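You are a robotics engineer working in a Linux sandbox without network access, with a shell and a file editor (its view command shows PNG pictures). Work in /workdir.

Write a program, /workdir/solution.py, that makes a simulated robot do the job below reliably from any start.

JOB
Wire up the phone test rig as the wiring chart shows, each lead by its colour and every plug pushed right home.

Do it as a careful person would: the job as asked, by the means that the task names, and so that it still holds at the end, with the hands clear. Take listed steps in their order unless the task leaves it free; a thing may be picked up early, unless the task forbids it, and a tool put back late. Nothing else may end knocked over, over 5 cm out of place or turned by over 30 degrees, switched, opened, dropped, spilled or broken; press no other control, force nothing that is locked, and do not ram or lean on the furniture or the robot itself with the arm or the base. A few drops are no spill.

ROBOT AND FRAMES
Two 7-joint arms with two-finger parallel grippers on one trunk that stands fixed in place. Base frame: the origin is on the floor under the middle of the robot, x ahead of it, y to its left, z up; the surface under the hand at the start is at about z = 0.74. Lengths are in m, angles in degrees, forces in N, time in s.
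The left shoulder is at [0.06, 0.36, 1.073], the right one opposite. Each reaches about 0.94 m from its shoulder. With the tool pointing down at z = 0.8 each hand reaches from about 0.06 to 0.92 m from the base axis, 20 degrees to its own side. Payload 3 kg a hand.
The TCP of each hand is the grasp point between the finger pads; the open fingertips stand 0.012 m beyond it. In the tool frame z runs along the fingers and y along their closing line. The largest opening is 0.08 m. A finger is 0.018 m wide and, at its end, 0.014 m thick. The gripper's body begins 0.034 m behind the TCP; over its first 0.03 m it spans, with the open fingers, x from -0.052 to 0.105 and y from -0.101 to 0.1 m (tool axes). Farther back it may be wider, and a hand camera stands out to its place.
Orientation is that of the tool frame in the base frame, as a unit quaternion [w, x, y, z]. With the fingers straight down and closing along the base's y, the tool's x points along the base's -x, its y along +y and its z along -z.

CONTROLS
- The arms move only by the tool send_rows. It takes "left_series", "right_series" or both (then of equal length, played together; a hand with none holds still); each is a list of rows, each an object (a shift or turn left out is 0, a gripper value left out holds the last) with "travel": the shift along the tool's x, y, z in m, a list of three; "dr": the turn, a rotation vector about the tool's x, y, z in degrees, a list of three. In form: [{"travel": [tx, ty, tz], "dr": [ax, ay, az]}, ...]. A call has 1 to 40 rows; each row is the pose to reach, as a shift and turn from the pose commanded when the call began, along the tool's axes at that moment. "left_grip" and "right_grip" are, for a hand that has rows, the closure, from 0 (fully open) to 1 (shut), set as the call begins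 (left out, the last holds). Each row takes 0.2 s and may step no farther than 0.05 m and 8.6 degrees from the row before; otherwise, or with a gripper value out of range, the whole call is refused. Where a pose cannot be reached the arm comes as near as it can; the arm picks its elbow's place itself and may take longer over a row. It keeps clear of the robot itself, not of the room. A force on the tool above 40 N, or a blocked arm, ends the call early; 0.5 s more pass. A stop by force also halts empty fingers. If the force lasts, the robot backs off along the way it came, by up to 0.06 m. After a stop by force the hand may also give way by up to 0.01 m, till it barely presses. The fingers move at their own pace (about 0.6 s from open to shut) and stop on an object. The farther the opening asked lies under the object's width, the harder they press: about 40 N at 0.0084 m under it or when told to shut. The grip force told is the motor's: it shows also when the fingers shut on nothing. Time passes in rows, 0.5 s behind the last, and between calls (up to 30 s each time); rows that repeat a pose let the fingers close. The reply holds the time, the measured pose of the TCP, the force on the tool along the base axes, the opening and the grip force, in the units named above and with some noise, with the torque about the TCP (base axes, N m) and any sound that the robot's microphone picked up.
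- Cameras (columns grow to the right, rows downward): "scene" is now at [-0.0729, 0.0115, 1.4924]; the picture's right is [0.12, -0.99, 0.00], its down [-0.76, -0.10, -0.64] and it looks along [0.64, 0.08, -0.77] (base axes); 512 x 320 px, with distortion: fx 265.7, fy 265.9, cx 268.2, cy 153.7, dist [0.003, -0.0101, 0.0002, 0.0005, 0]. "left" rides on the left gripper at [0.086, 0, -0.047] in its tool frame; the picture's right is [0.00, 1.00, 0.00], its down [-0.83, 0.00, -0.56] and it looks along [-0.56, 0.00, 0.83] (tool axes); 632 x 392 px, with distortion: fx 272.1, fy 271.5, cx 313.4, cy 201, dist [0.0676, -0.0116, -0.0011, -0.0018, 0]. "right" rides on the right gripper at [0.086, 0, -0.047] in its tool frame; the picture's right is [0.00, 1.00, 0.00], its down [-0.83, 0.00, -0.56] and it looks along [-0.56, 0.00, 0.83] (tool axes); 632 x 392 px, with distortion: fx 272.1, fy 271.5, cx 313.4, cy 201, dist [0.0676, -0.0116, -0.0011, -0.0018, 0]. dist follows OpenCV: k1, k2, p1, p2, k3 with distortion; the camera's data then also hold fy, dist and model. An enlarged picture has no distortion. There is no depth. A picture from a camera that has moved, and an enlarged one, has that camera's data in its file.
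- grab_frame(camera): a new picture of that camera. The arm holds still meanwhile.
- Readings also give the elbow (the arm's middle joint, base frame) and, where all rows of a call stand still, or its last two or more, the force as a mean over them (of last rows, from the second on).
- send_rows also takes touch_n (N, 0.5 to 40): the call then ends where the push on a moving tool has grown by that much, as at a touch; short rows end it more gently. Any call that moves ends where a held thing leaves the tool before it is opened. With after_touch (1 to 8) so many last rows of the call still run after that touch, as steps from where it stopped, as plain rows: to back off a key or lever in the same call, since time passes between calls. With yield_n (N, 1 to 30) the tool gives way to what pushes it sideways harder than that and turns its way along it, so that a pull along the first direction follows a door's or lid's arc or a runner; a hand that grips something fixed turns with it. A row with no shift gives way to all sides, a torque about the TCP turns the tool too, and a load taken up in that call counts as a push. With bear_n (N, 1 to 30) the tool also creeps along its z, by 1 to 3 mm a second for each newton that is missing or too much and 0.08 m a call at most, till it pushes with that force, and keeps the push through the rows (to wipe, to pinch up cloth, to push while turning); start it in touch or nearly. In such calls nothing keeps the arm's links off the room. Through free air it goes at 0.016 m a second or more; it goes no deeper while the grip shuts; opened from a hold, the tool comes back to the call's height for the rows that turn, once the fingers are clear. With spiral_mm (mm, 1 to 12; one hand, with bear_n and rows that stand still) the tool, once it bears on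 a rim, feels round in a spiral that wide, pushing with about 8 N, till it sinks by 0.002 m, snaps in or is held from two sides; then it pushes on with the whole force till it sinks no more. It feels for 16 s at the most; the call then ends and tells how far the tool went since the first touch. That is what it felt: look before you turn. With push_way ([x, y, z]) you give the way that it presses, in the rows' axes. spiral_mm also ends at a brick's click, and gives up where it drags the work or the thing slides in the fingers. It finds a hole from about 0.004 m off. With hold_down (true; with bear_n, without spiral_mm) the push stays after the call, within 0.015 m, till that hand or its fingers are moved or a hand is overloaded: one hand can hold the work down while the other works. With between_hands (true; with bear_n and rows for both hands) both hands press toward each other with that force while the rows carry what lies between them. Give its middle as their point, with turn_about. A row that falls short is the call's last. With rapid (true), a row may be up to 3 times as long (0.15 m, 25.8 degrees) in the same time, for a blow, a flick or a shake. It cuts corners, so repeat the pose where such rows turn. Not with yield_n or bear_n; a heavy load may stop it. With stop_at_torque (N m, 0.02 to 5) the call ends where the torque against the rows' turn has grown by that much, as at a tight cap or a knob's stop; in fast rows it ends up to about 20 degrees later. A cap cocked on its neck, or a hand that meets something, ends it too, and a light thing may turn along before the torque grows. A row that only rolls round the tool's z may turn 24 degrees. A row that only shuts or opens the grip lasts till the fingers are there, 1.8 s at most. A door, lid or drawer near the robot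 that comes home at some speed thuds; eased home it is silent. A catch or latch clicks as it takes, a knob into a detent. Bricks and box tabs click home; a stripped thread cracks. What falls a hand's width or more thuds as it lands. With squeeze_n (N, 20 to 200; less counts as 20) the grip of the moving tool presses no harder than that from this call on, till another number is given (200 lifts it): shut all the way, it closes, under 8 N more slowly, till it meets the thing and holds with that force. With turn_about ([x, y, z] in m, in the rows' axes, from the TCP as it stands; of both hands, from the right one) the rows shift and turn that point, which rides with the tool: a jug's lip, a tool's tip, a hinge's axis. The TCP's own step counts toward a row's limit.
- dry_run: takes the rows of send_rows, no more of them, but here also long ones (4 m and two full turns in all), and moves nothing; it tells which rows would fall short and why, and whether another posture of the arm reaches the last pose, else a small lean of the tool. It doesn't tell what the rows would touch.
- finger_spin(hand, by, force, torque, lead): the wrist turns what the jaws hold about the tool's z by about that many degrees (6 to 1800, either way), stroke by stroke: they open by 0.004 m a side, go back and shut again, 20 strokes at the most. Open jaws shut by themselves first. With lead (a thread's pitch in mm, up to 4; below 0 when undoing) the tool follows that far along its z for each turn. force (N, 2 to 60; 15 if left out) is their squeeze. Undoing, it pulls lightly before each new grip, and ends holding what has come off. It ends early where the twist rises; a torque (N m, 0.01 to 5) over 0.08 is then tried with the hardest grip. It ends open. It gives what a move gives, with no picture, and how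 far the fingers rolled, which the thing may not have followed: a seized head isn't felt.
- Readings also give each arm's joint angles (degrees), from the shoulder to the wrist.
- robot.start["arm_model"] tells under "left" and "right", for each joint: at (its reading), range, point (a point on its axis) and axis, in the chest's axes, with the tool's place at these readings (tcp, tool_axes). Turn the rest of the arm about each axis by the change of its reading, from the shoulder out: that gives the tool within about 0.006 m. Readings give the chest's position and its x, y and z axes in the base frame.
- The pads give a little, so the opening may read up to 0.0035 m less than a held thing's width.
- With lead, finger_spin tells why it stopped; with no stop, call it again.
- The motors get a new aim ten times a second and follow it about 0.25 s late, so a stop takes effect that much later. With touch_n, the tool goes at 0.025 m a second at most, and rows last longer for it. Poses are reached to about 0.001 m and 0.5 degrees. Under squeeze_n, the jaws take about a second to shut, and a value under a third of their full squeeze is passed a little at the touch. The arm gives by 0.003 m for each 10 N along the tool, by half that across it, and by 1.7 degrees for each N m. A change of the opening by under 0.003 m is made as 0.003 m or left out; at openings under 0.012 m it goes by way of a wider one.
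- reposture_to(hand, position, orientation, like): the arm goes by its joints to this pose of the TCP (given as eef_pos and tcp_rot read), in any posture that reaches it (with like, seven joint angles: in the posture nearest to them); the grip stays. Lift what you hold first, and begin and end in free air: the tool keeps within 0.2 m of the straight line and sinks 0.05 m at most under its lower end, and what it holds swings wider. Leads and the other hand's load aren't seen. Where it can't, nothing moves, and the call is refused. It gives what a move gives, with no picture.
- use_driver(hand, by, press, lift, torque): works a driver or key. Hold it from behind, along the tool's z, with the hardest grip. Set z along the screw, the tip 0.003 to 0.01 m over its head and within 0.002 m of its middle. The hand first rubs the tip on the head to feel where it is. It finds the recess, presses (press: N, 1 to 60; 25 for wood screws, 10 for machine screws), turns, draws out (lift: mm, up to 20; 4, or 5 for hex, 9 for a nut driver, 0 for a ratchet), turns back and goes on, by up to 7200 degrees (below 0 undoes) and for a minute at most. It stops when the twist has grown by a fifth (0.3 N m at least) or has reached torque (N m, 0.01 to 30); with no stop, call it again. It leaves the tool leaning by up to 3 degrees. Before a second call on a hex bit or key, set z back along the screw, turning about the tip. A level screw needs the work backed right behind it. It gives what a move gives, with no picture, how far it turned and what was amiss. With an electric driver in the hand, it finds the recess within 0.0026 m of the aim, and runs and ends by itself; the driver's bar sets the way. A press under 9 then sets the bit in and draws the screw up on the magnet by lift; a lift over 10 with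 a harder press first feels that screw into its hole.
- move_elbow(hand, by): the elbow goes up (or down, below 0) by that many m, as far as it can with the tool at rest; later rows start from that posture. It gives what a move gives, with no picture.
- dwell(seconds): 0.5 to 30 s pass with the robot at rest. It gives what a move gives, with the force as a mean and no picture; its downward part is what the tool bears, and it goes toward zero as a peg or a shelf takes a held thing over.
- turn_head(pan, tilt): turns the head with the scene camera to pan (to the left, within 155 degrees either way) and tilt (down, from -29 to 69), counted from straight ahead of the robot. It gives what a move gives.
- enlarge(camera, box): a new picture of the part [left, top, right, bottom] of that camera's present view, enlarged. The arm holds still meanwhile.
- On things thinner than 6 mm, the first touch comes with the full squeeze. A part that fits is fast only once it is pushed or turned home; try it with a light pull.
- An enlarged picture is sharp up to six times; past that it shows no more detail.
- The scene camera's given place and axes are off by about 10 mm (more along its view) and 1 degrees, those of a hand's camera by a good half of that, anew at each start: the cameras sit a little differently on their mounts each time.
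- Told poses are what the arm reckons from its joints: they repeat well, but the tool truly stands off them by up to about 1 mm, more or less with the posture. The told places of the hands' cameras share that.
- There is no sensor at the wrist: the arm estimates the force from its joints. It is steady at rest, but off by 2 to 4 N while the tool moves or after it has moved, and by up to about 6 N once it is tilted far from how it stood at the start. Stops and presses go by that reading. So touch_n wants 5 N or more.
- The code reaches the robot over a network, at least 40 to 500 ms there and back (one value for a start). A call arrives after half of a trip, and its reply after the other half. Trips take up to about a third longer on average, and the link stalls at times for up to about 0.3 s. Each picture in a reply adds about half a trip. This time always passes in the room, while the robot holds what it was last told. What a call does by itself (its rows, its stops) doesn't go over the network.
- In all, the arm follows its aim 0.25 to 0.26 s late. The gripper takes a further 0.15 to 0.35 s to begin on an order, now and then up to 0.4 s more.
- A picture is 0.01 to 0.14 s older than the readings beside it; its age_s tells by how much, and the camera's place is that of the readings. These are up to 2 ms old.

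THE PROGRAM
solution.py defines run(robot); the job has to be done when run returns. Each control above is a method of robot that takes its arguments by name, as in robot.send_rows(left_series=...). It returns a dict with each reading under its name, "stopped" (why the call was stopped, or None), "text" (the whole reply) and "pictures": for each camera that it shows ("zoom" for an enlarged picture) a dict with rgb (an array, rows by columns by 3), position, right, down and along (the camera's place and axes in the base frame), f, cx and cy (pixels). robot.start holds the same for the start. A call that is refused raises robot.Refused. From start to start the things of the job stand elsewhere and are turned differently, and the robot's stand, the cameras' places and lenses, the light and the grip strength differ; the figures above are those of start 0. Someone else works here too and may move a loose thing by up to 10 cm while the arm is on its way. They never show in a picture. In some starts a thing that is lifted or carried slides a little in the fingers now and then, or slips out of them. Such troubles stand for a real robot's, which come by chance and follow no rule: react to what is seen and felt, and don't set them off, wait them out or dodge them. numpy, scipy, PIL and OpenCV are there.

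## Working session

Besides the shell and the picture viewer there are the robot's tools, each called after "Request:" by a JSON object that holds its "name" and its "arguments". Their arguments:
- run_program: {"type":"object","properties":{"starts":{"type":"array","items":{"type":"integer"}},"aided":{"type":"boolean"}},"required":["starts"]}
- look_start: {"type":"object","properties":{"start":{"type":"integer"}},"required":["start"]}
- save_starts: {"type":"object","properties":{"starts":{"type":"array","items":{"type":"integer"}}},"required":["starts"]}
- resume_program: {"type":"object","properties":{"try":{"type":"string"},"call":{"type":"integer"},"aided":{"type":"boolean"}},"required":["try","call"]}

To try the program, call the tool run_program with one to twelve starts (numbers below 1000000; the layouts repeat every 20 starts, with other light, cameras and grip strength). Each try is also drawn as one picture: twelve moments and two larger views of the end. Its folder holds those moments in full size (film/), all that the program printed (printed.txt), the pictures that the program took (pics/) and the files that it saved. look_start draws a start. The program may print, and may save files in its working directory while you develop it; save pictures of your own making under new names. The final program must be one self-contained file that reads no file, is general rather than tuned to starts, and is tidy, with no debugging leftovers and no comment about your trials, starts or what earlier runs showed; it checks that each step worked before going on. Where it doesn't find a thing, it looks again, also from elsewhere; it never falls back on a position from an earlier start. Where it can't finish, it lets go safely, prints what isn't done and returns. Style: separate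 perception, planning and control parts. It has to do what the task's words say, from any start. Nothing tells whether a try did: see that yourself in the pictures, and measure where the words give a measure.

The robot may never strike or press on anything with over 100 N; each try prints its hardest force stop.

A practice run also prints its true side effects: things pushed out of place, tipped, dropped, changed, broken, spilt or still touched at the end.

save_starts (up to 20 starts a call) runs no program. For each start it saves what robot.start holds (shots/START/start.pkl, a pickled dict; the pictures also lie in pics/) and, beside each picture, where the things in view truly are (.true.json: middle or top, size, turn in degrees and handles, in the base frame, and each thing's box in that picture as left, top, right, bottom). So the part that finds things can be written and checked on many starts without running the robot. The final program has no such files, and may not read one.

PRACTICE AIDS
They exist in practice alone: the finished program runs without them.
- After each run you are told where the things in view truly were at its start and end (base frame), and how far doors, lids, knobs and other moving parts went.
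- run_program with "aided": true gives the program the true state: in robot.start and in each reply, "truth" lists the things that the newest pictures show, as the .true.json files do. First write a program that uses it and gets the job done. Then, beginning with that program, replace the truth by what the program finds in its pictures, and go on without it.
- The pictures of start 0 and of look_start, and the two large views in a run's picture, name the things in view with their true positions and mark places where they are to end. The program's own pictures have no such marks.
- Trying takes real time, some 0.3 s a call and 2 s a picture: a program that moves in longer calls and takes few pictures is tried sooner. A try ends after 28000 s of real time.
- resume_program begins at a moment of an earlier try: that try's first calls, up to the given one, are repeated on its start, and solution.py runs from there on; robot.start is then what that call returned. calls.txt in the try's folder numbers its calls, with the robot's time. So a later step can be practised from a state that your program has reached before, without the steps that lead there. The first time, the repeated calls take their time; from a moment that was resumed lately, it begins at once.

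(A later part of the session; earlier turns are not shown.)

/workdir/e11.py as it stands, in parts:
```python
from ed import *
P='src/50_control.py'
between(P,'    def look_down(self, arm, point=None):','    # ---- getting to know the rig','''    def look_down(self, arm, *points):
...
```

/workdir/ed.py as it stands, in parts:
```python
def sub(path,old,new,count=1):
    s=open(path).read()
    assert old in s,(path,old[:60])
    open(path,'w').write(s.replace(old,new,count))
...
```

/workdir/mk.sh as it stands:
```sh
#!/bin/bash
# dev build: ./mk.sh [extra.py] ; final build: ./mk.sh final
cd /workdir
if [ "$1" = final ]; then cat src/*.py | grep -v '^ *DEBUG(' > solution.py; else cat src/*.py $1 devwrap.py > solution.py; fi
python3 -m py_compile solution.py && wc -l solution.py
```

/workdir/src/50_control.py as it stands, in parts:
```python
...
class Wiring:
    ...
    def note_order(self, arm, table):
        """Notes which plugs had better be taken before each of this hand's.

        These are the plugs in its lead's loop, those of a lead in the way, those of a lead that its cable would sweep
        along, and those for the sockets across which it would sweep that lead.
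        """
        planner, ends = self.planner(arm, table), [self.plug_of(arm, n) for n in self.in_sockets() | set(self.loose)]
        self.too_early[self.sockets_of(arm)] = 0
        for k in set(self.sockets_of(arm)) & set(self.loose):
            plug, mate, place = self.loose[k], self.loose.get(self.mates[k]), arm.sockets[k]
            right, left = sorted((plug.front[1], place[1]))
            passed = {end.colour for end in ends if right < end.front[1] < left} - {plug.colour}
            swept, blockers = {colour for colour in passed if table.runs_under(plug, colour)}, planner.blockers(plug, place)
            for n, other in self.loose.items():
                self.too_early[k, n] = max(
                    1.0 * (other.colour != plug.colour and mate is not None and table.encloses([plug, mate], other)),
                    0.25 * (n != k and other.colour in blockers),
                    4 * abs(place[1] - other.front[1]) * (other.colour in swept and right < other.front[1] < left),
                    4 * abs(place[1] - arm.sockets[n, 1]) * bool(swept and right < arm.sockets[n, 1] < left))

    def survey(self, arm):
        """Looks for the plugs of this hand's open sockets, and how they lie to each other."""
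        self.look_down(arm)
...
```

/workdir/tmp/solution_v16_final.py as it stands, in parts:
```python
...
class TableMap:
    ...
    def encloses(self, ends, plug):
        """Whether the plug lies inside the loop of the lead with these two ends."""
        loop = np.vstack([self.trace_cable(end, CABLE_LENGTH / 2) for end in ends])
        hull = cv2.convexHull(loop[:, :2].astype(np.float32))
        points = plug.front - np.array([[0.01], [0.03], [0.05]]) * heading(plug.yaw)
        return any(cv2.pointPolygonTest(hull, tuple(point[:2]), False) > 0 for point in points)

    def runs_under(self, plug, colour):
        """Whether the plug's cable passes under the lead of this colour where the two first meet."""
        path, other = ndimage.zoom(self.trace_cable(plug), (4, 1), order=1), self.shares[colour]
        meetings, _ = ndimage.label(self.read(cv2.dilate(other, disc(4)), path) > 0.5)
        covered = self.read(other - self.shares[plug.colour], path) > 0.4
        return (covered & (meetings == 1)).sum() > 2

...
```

View /workdir/tmp/b.png

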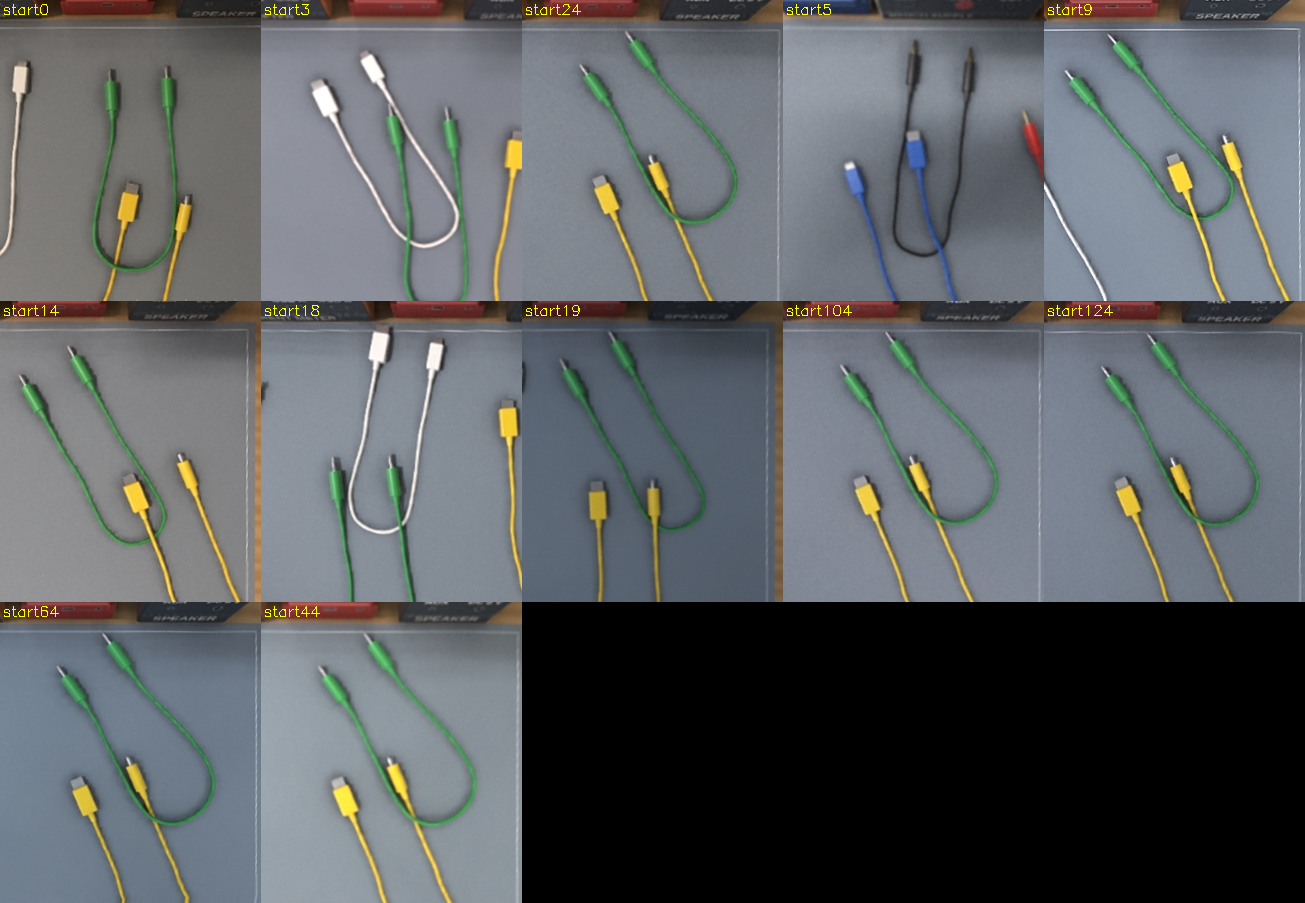

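```bash
cd /workdir && cat > e12.py <<'E'
from ed import *
P='src/50_control.py'
sub(P,'''        These are the plugs in its lead's loop, those of a lead in the way, those of a lead that its cable would sweep
        along, and those for the sockets across which it would sweep that lead.
''','''        These are the plugs of a lead in the way, those of a lead that its cable would sweep along, those for the
        sockets across which it would sweep that lead, and those in its lead's loop, unless the loop lies on top.
''')
sub(P,'''                    1.0 * (other.colour != plug.colour and mate is not None and table.encloses([plug, mate], other)),
''','')
sub(P,'''bool(swept and right < arm.sockets[n, 1] < left))
''','''bool(swept and right < arm.sockets[n, 1] < left))
                if other.colour != plug.colour and mate is not None and table.encloses([plug, mate], other):
                    self.too_early[k, n] = -0.5 if table.runs_under(other, plug.colour) else 1.0
''')
E
python3 e12.py; ./mk.sh; python3 pv.py 052_start104 b 3 0.7 95 96 97; grep -A8 "c200 p96 STEP" runs/052_start104/out.txt | cut -c1-200;  grep -A6 "p109 STEP" runs/042_start9/out.txt | cut -c1-200
```

```text
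2043 solution.py
366s c200 p96 STEP k=10 shift=[ 0.5832 -0.2008  0.7571] grasp=((-8.252), (28.0), (0.026), (0.011), (0.058), (56.4)) entry=None draw=0.008 bl=set() at=[ 0.6411 -0.1608  0.7454]
374s c203 p97 hover d=[0.7877 0.7385 0.    ] yaw=0.07385 q=0.8621
380s c205 p97   >> stopped=stopped in row 1 (right hand): the force on the tool passed its limit at 40 N (the readings are from after the stop); the commanded pose is now the measured one heard=None
380s c205 p97 gripped gap=0.0095 force=[-2.9  1.1  4.9] err=[-3.1  2.9  5.1]
386s c206 p97   >> stopped=stopped in row 10 (right hand): the force on the tool changed by as much as was asked; the commanded pose now lies on the row's line, as far along as the tool got heard=None
398s c211 p99 plug colour=white q={'usb': 0.82, 'phone': 0.55} at=[0.6272 0.0994] yaw=-28.65 coarse=0.8364
398s c212 p100 plug colour=white q={'usb': 0.45, 'phone': 0.82} at=[0.6002 0.0502] yaw=-28.86 coarse=0.814
398s c213 p101 plug colour=green q={'audio': 0.9} at=[ 0.6045 -0.1347] yaw=25 coarse=0.7563
398s c214 p102 plug colour=green q={'audio': 0.91} at=[ 0.6093 -0.199 ] yaw=9.102 coarse=0.7159
530s c321 p109 STEP k=10 shift=[ 0.5335 -0.2158  0.7571] grasp=((6.628), (28.0), (0.026), (0.011), (0.04), (44.4)) entry=None draw=0.008 bl=set() at=[ 0.5989 -0.1658  0.7454]
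534s c323 p110 hover d=[0.1292 0.1108 0.    ] yaw=-0.1569 q=0.8784
539s c325 p110   >> stopped=stopped in row 1 (right hand): the force on the tool passed its limit at 40 N (the readings are from after the stop); the commanded pose is now the measured one heard=None
539s c325 p110 gripped gap=0.0141 force=[ 0.9 -1.   3.4] err=[-2.7  4.8  9. ]
540s c326 p110 MISHAP what=the fingers didn't close on the green lead alone
552s c331 p112 plug colour=white q={'usb': 0.43, 'phone': 0.81} at=[ 0.4797 -0.0981] yaw=27.49 coarse=0.8374
552s c332 p113 plug colour=white q={'usb': 0.78, 'phone': 0.59} at=[ 0.4539 -0.0487] yaw=27.51 coarse=0.7827
```

View /workdir/tmp/b.png

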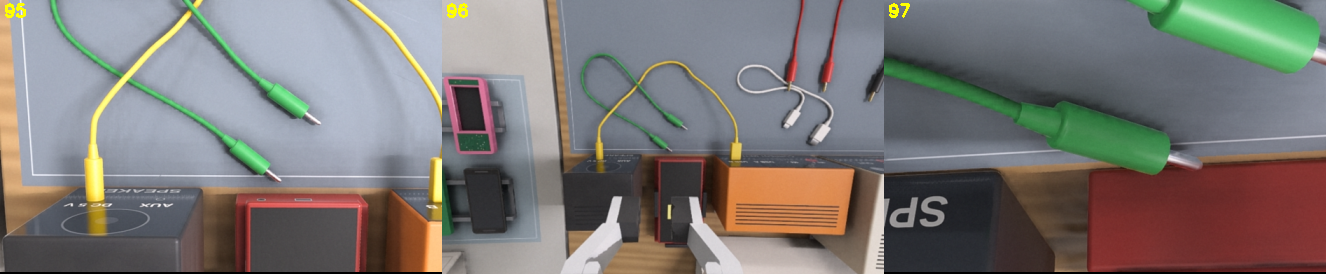

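Request:
{"name": "run_program", "arguments": {"starts": [124,104,44,0,60,100], "aided": true}}

```text
start 124: the program ran to its end; ended at 737 s after 459 calls; force stops 0; side effects: none; picture: runs/053_start124/film.png
truly, at the start (base frame, m): blue lead middle [0.492, 0.331, 0.742]; blue phone plug middle [0.599, 0.36, 0.744], turned -89.0 degrees; blue usb plug middle [0.6, 0.304, 0.744], turned -89.0 degrees; red lead middle [0.407, 0.077, 0.742]; red banana plug middle [0.519, 0.101, 0.745], turned -92.0 degrees; red banana plug middle [0.517, 0.045, 0.745], turned -92.0 degrees; black lead middle [0.434, 0.232, 0.742]; black banana plug middle [0.549, 0.233, 0.745], turned -104.0 degrees; black banana plug middle [0.536, 0.179, 0.745], turned -104.0 degrees; white lead middle [0.539, 0.036, 0.742]; white usb plug middle [0.614, 0.105, 0.744], turned -119.0 degrees; white phone plug middle [0.587, 0.056, 0.744], turned -119.0 degrees; yellow lead middle [0.389, -0.221, 0.742]; yellow usb plug middle [0.477, -0.153, 0.744], turned -67.0 degrees; yellow power plug middle [0.5, -0.204, 0.745], turned -67.0 degrees; green lead middle [0.518, -0.226, 0.743]
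truly, at the end (base frame, m): blue lead middle [0.535, 0.269, 0.76]; blue phone plug middle [0.641, 0.311, 0.776], turned -90.0 degrees; blue usb plug middle [0.641, 0.23, 0.776], turned -90.0 degrees; red lead middle [0.535, 0.125, 0.758]; red banana plug middle [0.643, 0.178, 0.776], turned -90.0 degrees; red banana plug middle [0.643, 0.072, 0.776], turned -90.0 degrees; black lead middle [0.534, 0.083, 0.759]; black banana plug middle [0.643, 0.136, 0.776], turned -90.0 degrees; black banana plug middle [0.643, 0.034, 0.776], turned -90.0 degrees; white lead middle [0.557, -0.115, 0.76]; white usb plug middle [0.641, -0.008, 0.776], turned -90.0 degrees; white phone plug middle [0.641, -0.137, 0.776], turned -91.0 degrees; yellow lead middle [0.549, -0.159, 0.759]; yellow usb plug middle [0.641, -0.048, 0.776], turned -89.0 degrees; yellow power plug middle [0.642, -0.271, 0.776], turned -91.0 degrees; green lead middle [0.536, -0.201, 0.758]
Going on from a new look: the green plug sits badly in the fingers.
All twelve plugs are home.

start 104: the program ran to its end; ended at 747 s after 432 calls; force stops 0; side effects: none; picture: runs/053_start104/film.png
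truly, at the start (base frame, m): blue lead middle [0.492, 0.331, 0.742]; blue phone plug middle [0.599, 0.36, 0.744], turned -89.0 degrees; blue usb plug middle [0.6, 0.304, 0.744], turned -89.0 degrees; red lead middle [0.407, 0.077, 0.742]; red banana plug middle [0.519, 0.101, 0.745], turned -92.0 degrees; red banana plug middle [0.517, 0.045, 0.745], turned -92.0 degrees; black lead middle [0.434, 0.232, 0.742]; black banana plug middle [0.549, 0.233, 0.745], turned -104.0 degrees; black banana plug middle [0.536, 0.179, 0.745], turned -104.0 degrees; white lead middle [0.539, 0.036, 0.742]; white usb plug middle [0.614, 0.105, 0.744], turned -119.0 degrees; white phone plug middle [0.587, 0.056, 0.744], turned -119.0 degrees; yellow lead middle [0.389, -0.221, 0.742]; yellow usb plug middle [0.477, -0.153, 0.744], turned -67.0 degrees; yellow power plug middle [0.5, -0.204, 0.745], turned -67.0 degrees; green lead middle [0.518, -0.226, 0.743]
truly, at the end (base frame, m): blue lead middle [0.535, 0.268, 0.759]; blue phone plug middle [0.641, 0.311, 0.776], turned -89.0 degrees; blue usb plug middle [0.641, 0.23, 0.776], turned -90.0 degrees; red lead middle [0.535, 0.126, 0.758]; red banana plug middle [0.643, 0.178, 0.776], turned -90.0 degrees; red banana plug middle [0.643, 0.072, 0.776], turned -90.0 degrees; black lead middle [0.534, 0.084, 0.759]; black banana plug middle [0.643, 0.136, 0.776], turned -90.0 degrees; black banana plug middle [0.643, 0.034, 0.776], turned -90.0 degrees; white lead middle [0.553, -0.111, 0.761]; white usb plug middle [0.641, -0.008, 0.776], turned -90.0 degrees; white phone plug middle [0.641, -0.136, 0.776], turned -91.0 degrees; yellow lead middle [0.549, -0.159, 0.759]; yellow usb plug middle [0.641, -0.048, 0.776],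 turned -90.0 degrees; yellow power plug middle [0.642, -0.271, 0.776], turned -90.0 degrees; green lead middle [0.536, -0.201, 0.758]
All twelve plugs are home.

start 44: the program ran to its end; ended at 774 s after 462 calls; force stops 0; side effects: none; picture: runs/053_start44/film.png
truly, at the start (base frame, m): blue lead middle [0.492, 0.331, 0.742]; blue phone plug middle [0.599, 0.36, 0.744], turned -89.0 degrees; blue usb plug middle [0.6, 0.304, 0.744], turned -89.0 degrees; red lead middle [0.407, 0.077, 0.742]; red banana plug middle [0.519, 0.101, 0.745], turned -92.0 degrees; red banana plug middle [0.517, 0.045, 0.745], turned -92.0 degrees; black lead middle [0.434, 0.232, 0.742]; black banana plug middle [0.549, 0.233, 0.745], turned -104.0 degrees; black banana plug middle [0.536, 0.179, 0.745], turned -104.0 degrees; white lead middle [0.539, 0.036, 0.742]; white usb plug middle [0.614, 0.105, 0.744], turned -119.0 degrees; white phone plug middle [0.587, 0.056, 0.744], turned -119.0 degrees; yellow lead middle [0.389, -0.221, 0.742]; yellow usb plug middle [0.477, -0.153, 0.744], turned -67.0 degrees; yellow power plug middle [0.5, -0.204, 0.745], turned -67.0 degrees; green lead middle [0.518, -0.226, 0.743]
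truly, at the end (base frame, m): blue lead middle [0.535, 0.268, 0.759]; blue phone plug middle [0.641, 0.311, 0.776], turned -90.0 degrees; blue usb plug middle [0.641, 0.23, 0.776], turned -90.0 degrees; red lead middle [0.535, 0.126, 0.758]; red banana plug middle [0.643, 0.178, 0.776], turned -90.0 degrees; red banana plug middle [0.643, 0.072, 0.776], turned -90.0 degrees; black lead middle [0.534, 0.084, 0.759]; black banana plug middle [0.643, 0.136, 0.776], turned -90.0 degrees; black banana plug middle [0.643, 0.034, 0.776], turned -90.0 degrees; white lead middle [0.552, -0.11, 0.764]; white usb plug middle [0.641, -0.008, 0.776], turned -90.0 degrees; white phone plug middle [0.641, -0.136, 0.776], turned -91.0 degrees; yellow lead middle [0.552, -0.154, 0.762]; yellow usb plug middle [0.641, -0.048, 0.776], turned -90.0 degrees; yellow power plug middle [0.642, -0.271, 0.776], turned -90.0 degrees; green lead middle [0.536, -0.197, 0.757]
The right arm keeps its posture: it found no way there; nothing moved
All twelve plugs are home.

start 0: the program ran to its end; ended at 807 s after 477 calls; force stops 0; side effects: none; picture: runs/053_start0/film.png
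truly, at the start (base frame, m): blue lead middle [0.577, 0.336, 0.742]; blue phone plug middle [0.681, 0.297, 0.744], turned -125.0 degrees; blue usb plug middle [0.649, 0.251, 0.744], turned -125.0 degrees; red lead middle [0.539, 0.069, 0.742]; red banana plug middle [0.653, 0.059, 0.745], turned -110.0 degrees; red banana plug middle [0.634, 0.006, 0.745], turned -108.0 degrees; black lead middle [0.521, 0.089, 0.745]; black banana plug middle [0.6, 0.174, 0.745], turned -54.0 degrees; black banana plug middle [0.628, 0.127, 0.746], turned -54.0 degrees; white lead middle [0.538, -0.062, 0.742]; white usb plug middle [0.648, -0.044, 0.744], turned -96.0 degrees; white phone plug middle [0.642, -0.1, 0.744], turned -96.0 degrees; yellow lead middle [0.405, -0.211, 0.742]; yellow usb plug middle [0.517, -0.206, 0.744], turned -102.0 degrees; yellow power plug middle [0.506, -0.261, 0.745], turned -102.0 degrees; green lead middle [0.522, -0.215, 0.743]
truly, at the end (base frame, m): blue lead middle [0.585, 0.218, 0.76]; blue phone plug middle [0.691, 0.261, 0.776], turned -90.0 degrees; blue usb plug middle [0.691, 0.18, 0.776], turned -90.0 degrees; red lead middle [0.585, 0.076, 0.758]; red banana plug middle [0.693, 0.128, 0.776], turned -90.0 degrees; red banana plug middle [0.693, 0.022, 0.776], turned -90.0 degrees; black lead middle [0.584, 0.035, 0.76]; black banana plug middle [0.693, 0.086, 0.776], turned -90.0 degrees; black banana plug middle [0.693, -0.016, 0.776], turned -90.0 degrees; white lead middle [0.588, -0.122, 0.758]; white usb plug middle [0.691, -0.058, 0.776], turned -90.0 degrees; white phone plug middle [0.691, -0.187, 0.776], turned -90.0 degrees; yellow lead middle [0.599, -0.208, 0.76]; yellow usb plug middle [0.691, -0.098, 0.776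], turned -90.0 degrees; yellow power plug middle [0.692, -0.321, 0.776], turned -90.0 degrees; green lead middle [0.597, -0.218, 0.759]
All twelve plugs are home.

start 60: the program ran to its end; ended at 917 s after 500 calls; force stops 0; side effects: none; picture: runs/053_start60/film.png
truly, at the start (base frame, m): blue lead middle [0.577, 0.336, 0.742]; blue phone plug middle [0.681, 0.297, 0.744], turned -125.0 degrees; blue usb plug middle [0.649, 0.251, 0.744], turned -125.0 degrees; red lead middle [0.539, 0.069, 0.742]; red banana plug middle [0.653, 0.059, 0.745], turned -110.0 degrees; red banana plug middle [0.634, 0.006, 0.745], turned -108.0 degrees; black lead middle [0.521, 0.089, 0.745]; black banana plug middle [0.6, 0.174, 0.745], turned -54.0 degrees; black banana plug middle [0.628, 0.127, 0.746], turned -54.0 degrees; white lead middle [0.538, -0.062, 0.742]; white usb plug middle [0.648, -0.044, 0.744], turned -96.0 degrees; white phone plug middle [0.642, -0.1, 0.744], turned -96.0 degrees; yellow lead middle [0.405, -0.211, 0.742]; yellow usb plug middle [0.517, -0.206, 0.744], turned -102.0 degrees; yellow power plug middle [0.506, -0.261, 0.745], turned -102.0 degrees; green lead middle [0.522, -0.215, 0.743]
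truly, at the end (base frame, m): blue lead middle [0.585, 0.219, 0.759]; blue phone plug middle [0.691, 0.261, 0.776], turned -90.0 degrees; blue usb plug middle [0.691, 0.18, 0.776], turned -90.0 degrees; red lead middle [0.585, 0.076, 0.758]; red banana plug middle [0.693, 0.128, 0.776], turned -90.0 degrees; red banana plug middle [0.693, 0.022, 0.776], turned -90.0 degrees; black lead middle [0.584, 0.035, 0.76]; black banana plug middle [0.693, 0.086, 0.776], turned -90.0 degrees; black banana plug middle [0.693, -0.016, 0.776], turned -90.0 degrees; white lead middle [0.588, -0.123, 0.758]; white usb plug middle [0.691, -0.058, 0.776], turned -90.0 degrees; white phone plug middle [0.691, -0.187, 0.776], turned -91.0 degrees; yellow lead middle [0.601, -0.208, 0.761]; yellow usb plug middle [0.691, -0.098, 0.776], turned -90.0 degrees; yellow power plug middle [0.691, -0.321, 0.776], turned -91.0 degrees; green lead middle [0.598, -0.217, 0.759]
Going on from a new look: the fingers didn't close on the yellow lead alone.
All twelve plugs are home.

start 100: the program ran to its end; ended at 820 s after 465 calls; force stops 0; side effects: none; picture: runs/053_start100/film.png
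truly, at the start (base frame, m): blue lead middle [0.577, 0.336, 0.742]; blue phone plug middle [0.681, 0.297, 0.744], turned -125.0 degrees; blue usb plug middle [0.649, 0.251, 0.744], turned -125.0 degrees; red lead middle [0.539, 0.069, 0.742]; red banana plug middle [0.653, 0.059, 0.745], turned -110.0 degrees; red banana plug middle [0.634, 0.006, 0.745], turned -108.0 degrees; black lead middle [0.521, 0.089, 0.745]; black banana plug middle [0.6, 0.174, 0.745], turned -54.0 degrees; black banana plug middle [0.628, 0.127, 0.746], turned -54.0 degrees; white lead middle [0.538, -0.062, 0.742]; white usb plug middle [0.648, -0.044, 0.744], turned -96.0 degrees; white phone plug middle [0.642, -0.1, 0.744], turned -96.0 degrees; yellow lead middle [0.405, -0.211, 0.742]; yellow usb plug middle [0.517, -0.206, 0.744], turned -102.0 degrees; yellow power plug middle [0.506, -0.261, 0.745], turned -102.0 degrees; green lead middle [0.522, -0.215, 0.743]
truly, at the end (base frame, m): blue lead middle [0.585, 0.219, 0.759]; blue phone plug middle [0.691, 0.261, 0.776], turned -90.0 degrees; blue usb plug middle [0.691, 0.18, 0.776], turned -90.0 degrees; red lead middle [0.585, 0.076, 0.758]; red banana plug middle [0.693, 0.128, 0.776], turned -90.0 degrees; red banana plug middle [0.693, 0.022, 0.776], turned -90.0 degrees; black lead middle [0.585, 0.039, 0.757]; black banana plug middle [0.693, 0.086, 0.776], turned -90.0 degrees; black banana plug middle [0.693, -0.016, 0.776], turned -90.0 degrees; white lead middle [0.588, -0.121, 0.758]; white usb plug middle [0.691, -0.058, 0.776], turned -90.0 degrees; white phone plug middle [0.691, -0.187, 0.776], turned -90.0 degrees; yellow lead middle [0.601, -0.211, 0.763]; yellow usb plug middle [0.691, -0.098, 0.776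], turned -90.0 degrees; yellow power plug middle [0.692, -0.321, 0.776], turned -90.0 degrees; green lead middle [0.587, -0.233, 0.757]
All twelve plugs are home.
```

```bash
cd /workdir; ls runs | tail -7; python3 p2.py 30 053_start124 053_start104 053_start44 053_start0 053_start60 053_start100 | cut -c1-260; grep -h gripped runs/05[23]_*/out.txt | awk '{print $5}' | sed 's/gap=//' | awk '$1<0.006' | sort -n | tr '\n' ' '; echo; rm -rf tmp/src_v17; cp -r src tmp/src_v17; python3 tidy.py; ./mk.sh final; cp solution.py tmp/solution_v17_final.py; diff <(cat tmp/solution_v16_final.py) solution.py | head -150
```

```text
052_start64
053_start0
053_start100
053_start104
053_start124
053_start44
053_start60
start124  10!bad[36] 10 11 7 9 8 6 4 5 2 3 1 0 | 737s
start104  7 10 11 9 8 6 4 5 2 3 1 0 | 747s
start44  10 S11(p44,r84,c70) 7 9 S11(p71,r44,c30) 11 8 6 4 5 2 3 1 0 | 774s
start0  4 5 2 3 1 S0(p67,r72,c63) 0 S11(p85,r76,c68) 11 10 9 8 6~0 S7(p137,r85,c75) 7 | 807s
start60  4 5 2 3 1 S0(p67,r72,c63) 0 S11(p85,r76,c68)!grip[85] S11(p96,r86,c74) 10 11 9 8 6~0 S7(p148,r61,c52) 7 | 917s
start100  4 5 2 3 1 S0(p67,r56,c59) 0 S11(p85,r76,c68) 10 11 9 6~0 8 S7(p137,r85,c74) 7 | 820s
0 0 0.0011 0.0011 0.0011 0.0012 0.0015 0.0018 0.0018 0.002 0.002 0.002 0.0021 0.0021 0.0021 0.0021 0.0021 0.0021 0.0022 0.0022 0.0022 0.0022 0.0022 0.0023 0.0023 0.0024 0.0025 0.0025 0.0031 
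attrs set()
default never overridden outline count
max line 340 lines>130: 8 >120: 40
1985 solution.py
260c260
<     """How well the socket's outline matches at each shift within `reach` of `place`."""
---
>     """How well the socket's outline matches at each shift within `reach` of `place`, whose height is nearly known."""
262,263c262,263
<     extra = int(reach / step)
<     points = grid(place, -step * EZ, -step * EY, template.shape[0] // 2 + extra, template.shape[1] // 2 + extra)
---
>     rows, columns = int(min(reach, 0.024) / step), int(reach / step)
>     points = grid(place, -step * EZ, -step * EY, template.shape[0] // 2 + rows, template.shape[1] // 2 + columns)
800c800
<         self.outward = 1 if side == "left" else -1
---
>         self.shoulder, self.outward = self.chest.place(self.points[0]), 1 if side == "left" else -1
1033,1034c1033,1034
<     """The tool's height at which its fingertips touch the table."""
<     return TABLE_Z + 0.0112 * heading(lean)[0] + 0.009 * abs(heading(lean)[1])
---
>     """The tool's height at which its fingertips just clear the table. Their flat ends must not scrape over it."""
>     return TABLE_Z + 0.0112 * heading(lean)[0] + 0.009 * abs(heading(lean)[1]) + (0.0012 if lean else 0.0016)
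1201c1201
<                                    SHAPES[plug.kind].width, lowest_height(lean) + 0.0012, cost) for twist in twists]
---
>                                    SHAPES[plug.kind].width, lowest_height(lean), cost) for twist in twists]
1208c1208
<             raised = max(cable[n, 2] - TABLE_Z - 0.008, 0.0005)
---
>             raised = max(cable[n, 2] - TABLE_Z - 0.0095, 0.0)
1216c1216
<                  if self.devices.lets_push(place, hold_for(plug.kind, lean, reach, lowest_height(lean) + 0.0012), plug.kind)]
---
>                  if self.devices.lets_push(place, hold_for(plug.kind, lean, reach, lowest_height(lean)), plug.kind)]
1271c1271
<             end = Pose(np.r_[ends[n, :2], lowest_height(grasp.lean) + 0.003], attitude(yaws[n] + facing, grasp.lean))
---
>             end = Pose(np.r_[ends[n, :2], lowest_height(grasp.lean) + 0.0018], attitude(yaws[n] + facing, grasp.lean))
1509a1510
>             arm.play([arm.pose.shifted(0.004 * EZ)])
1717,1719c1718,1720
<     def look_down(self, arm, point=None):
<         """Puts the hand's camera above the point, or above its half of the table."""
<         if point is None:
---
>     def look_down(self, arm, *points):
>         """Puts the hand's camera above the first of the points that it reaches, or else above its half of the table."""
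>         if not points:
1721,1724c1722,1727
<             point = self.meter + [-0.13 - back, (0.196 if arm.side == "left" else -0.149) + aside, 0]
<         place = np.array([min(point[0], self.meter[0] - 0.08), point[1], TABLE_Z + 0.33])
<         poses = [camera_pose(place, attitude(0, lean)) for lean in (-25, -15, -5)]
<         self.fly(arm, next(filter(arm.reaches, poses), poses[-1]), rest=2)
---
>             points = [self.meter + [-0.13 - back, (0.196 if arm.side == "left" else -0.149) + aside, 0]]
>         places = np.array([[min(point[0], self.meter[0] - 0.08), point[1], TABLE_Z + 0.33] for point in points])
>         nearer = unit((arm.kinematics.shoulder - places[0]) * [1, 1, 0])
>         poses = [camera_pose(place + short * nearer, attitude(0, lean))
>                  for short in (0.0, 0.05, 0.1, 0.15) for place in places for lean in (-25, -15, -5)]
>         self.fly(arm, next(filter(arm.reaches, poses), poses[2]), rest=2)
1743a1747,1760
>     def socket_pictures(self, arm, middle):
>         """Pictures of the sockets round this point from five sides, the last from farthest off."""
>         poses = [looking_at(middle + above * EZ, attitude(yaw, lean), distance) for yaw, lean, distance, above in
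>                  ((0, 0, 0.2, 0.01), (30, 15, 0.2, 0.01), (0, 32, 0.2, 0.03), (-30, 15, 0.2, 0.01), (0, 15, 0.25, 0.01))]
>         self.look_down(arm)
>         posture, pictures = arm.posture_for(poses), []
>         if posture is not None:
>             arm.take_posture(posture)
>         for pose in poses:
>             if not arm.play(arm.aim.path_to([pose]) + 3 * [pose], opening=0.08):
>                 pictures.append(arm.look(middle, 1.5).picture)
>             arm.settle()
>         return pictures
> 
1745c1762
<         """Looks at the sockets from five sides, which tells where they are and how the hand's camera sits."""
---
>         """Finds where the sockets are and how the hand's camera sits. Where that fails, aims anew and looks again."""
1747,1758c1764,1766
<         for offset in (0.155, 0.10, 0.2):
<             middle = self.meter + (offset if arm.side == "left" else -offset) * EY
<             poses = [looking_at(middle + above * EZ, attitude(yaw, lean), distance) for yaw, lean, distance, above in
<                      ((0, 0, 0.2, 0.01), (30, 15, 0.2, 0.01), (0, 32, 0.2, 0.03), (-30, 15, 0.2, 0.01), (0, 15, 0.25, 0.01))]
<             self.look_down(arm)
<             posture = arm.posture_for(poses)
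<             if posture is not None:
<                 arm.take_posture(posture)
<             for pose in poses:
<                 if not arm.play(arm.aim.path_to([pose]) + 3 * [pose], opening=0.08):
<                     pictures.append(arm.look(middle, 1.5).picture)
<                 arm.settle()
---
>         for offset in (0.155, 0.10, 0.2, 0.05):
>             latest = self.socket_pictures(arm, self.meter + (offset if arm.side == "left" else -offset) * EY)
>             pictures = latest + pictures
1763a1772,1774
>             row = find_socket_row(View(latest[-1]), self.meter, 0.11) if latest else None
>             if row is not None:
>                 self.meter = np.r_[row[:2], self.meter[2]]
1821,1822c1832,1833
<         These are the plugs in its lead's loop, those of a lead in the way, those of a lead that its cable would sweep
<         along, and those for the sockets across which it would sweep that lead.
---
>         These are the plugs of a lead in the way, those of a lead that its cable would sweep along, those for the
>         sockets across which it would sweep that lead, and those in its lead's loop, unless the loop lies on top.
1833d1843
<                     1.0 * (other.colour != plug.colour and mate is not None and table.encloses([plug, mate], other)),
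1836a1847,1848
>                 if other.colour != plug.colour and mate is not None and table.encloses([plug, mate], other):
>                     self.too_early[k, n] = -0.5 if table.runs_under(other, plug.colour) else 1.0
1864,1865c1876,1877
<         across = heading(plug.yaw + (90 if plug.yaw > 0 else -90))
<         self.look_down(arm, middle_of(plug) + aside * across)
---
>         across = aside * heading(plug.yaw + (90 if plug.yaw > 0 else -90))
>         self.look_down(arm, middle_of(plug) + across, middle_of(plug) - across)
```

```bash
cd /workdir && python3 tidy.py; grep -c DEBUG solution.py; awk '{ if (length($0)>130) print FILENAME": "FNR": "length($0) }' solution.py; cat t34.py
```

```text
attrs set()
default never overridden outline count
max line 128 lines>130: 0 >120: 30
0
# final close-ups of the yellow USB plug and the two green plugs, from the pictures of final-build runs
import sys, glob, json, cv2, numpy as np
rows=[]
for run in sys.argv[1:]:
    zs=sorted(glob.glob(run+'/pics/*_zoom.json'), key=lambda f:int(f.split('/')[-1].split('_')[0]))[-12:]
    ys=[json.load(open(z))['position'][1] for z in zs]
    right=zs[:6] if ys[0]<ys[6] else zs[6:]
    ims=[]
    for n,k in ((1,7),(3,9),(4,10)):
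        im=cv2.imread(right[n][:-4]+'png'); h,w=im.shape[:2]
        im=cv2.resize(np.ascontiguousarray(im[:,w//2-h//3:w//2+h//3]),(150,225),interpolation=cv2.INTER_AREA); cv2.putText(im,f'{run.split("start")[-1]}:{k}',(3,218),0,0.5,(0,255,255),1); ims.append(im)
    rows.append(np.hstack(ims))
while len(rows)%3: rows.append(0*rows[0])
cv2.imwrite('tmp/b.png',np.vstack([np.hstack(rows[i:i+3]) for i in range(0,len(rows),3)]))
```

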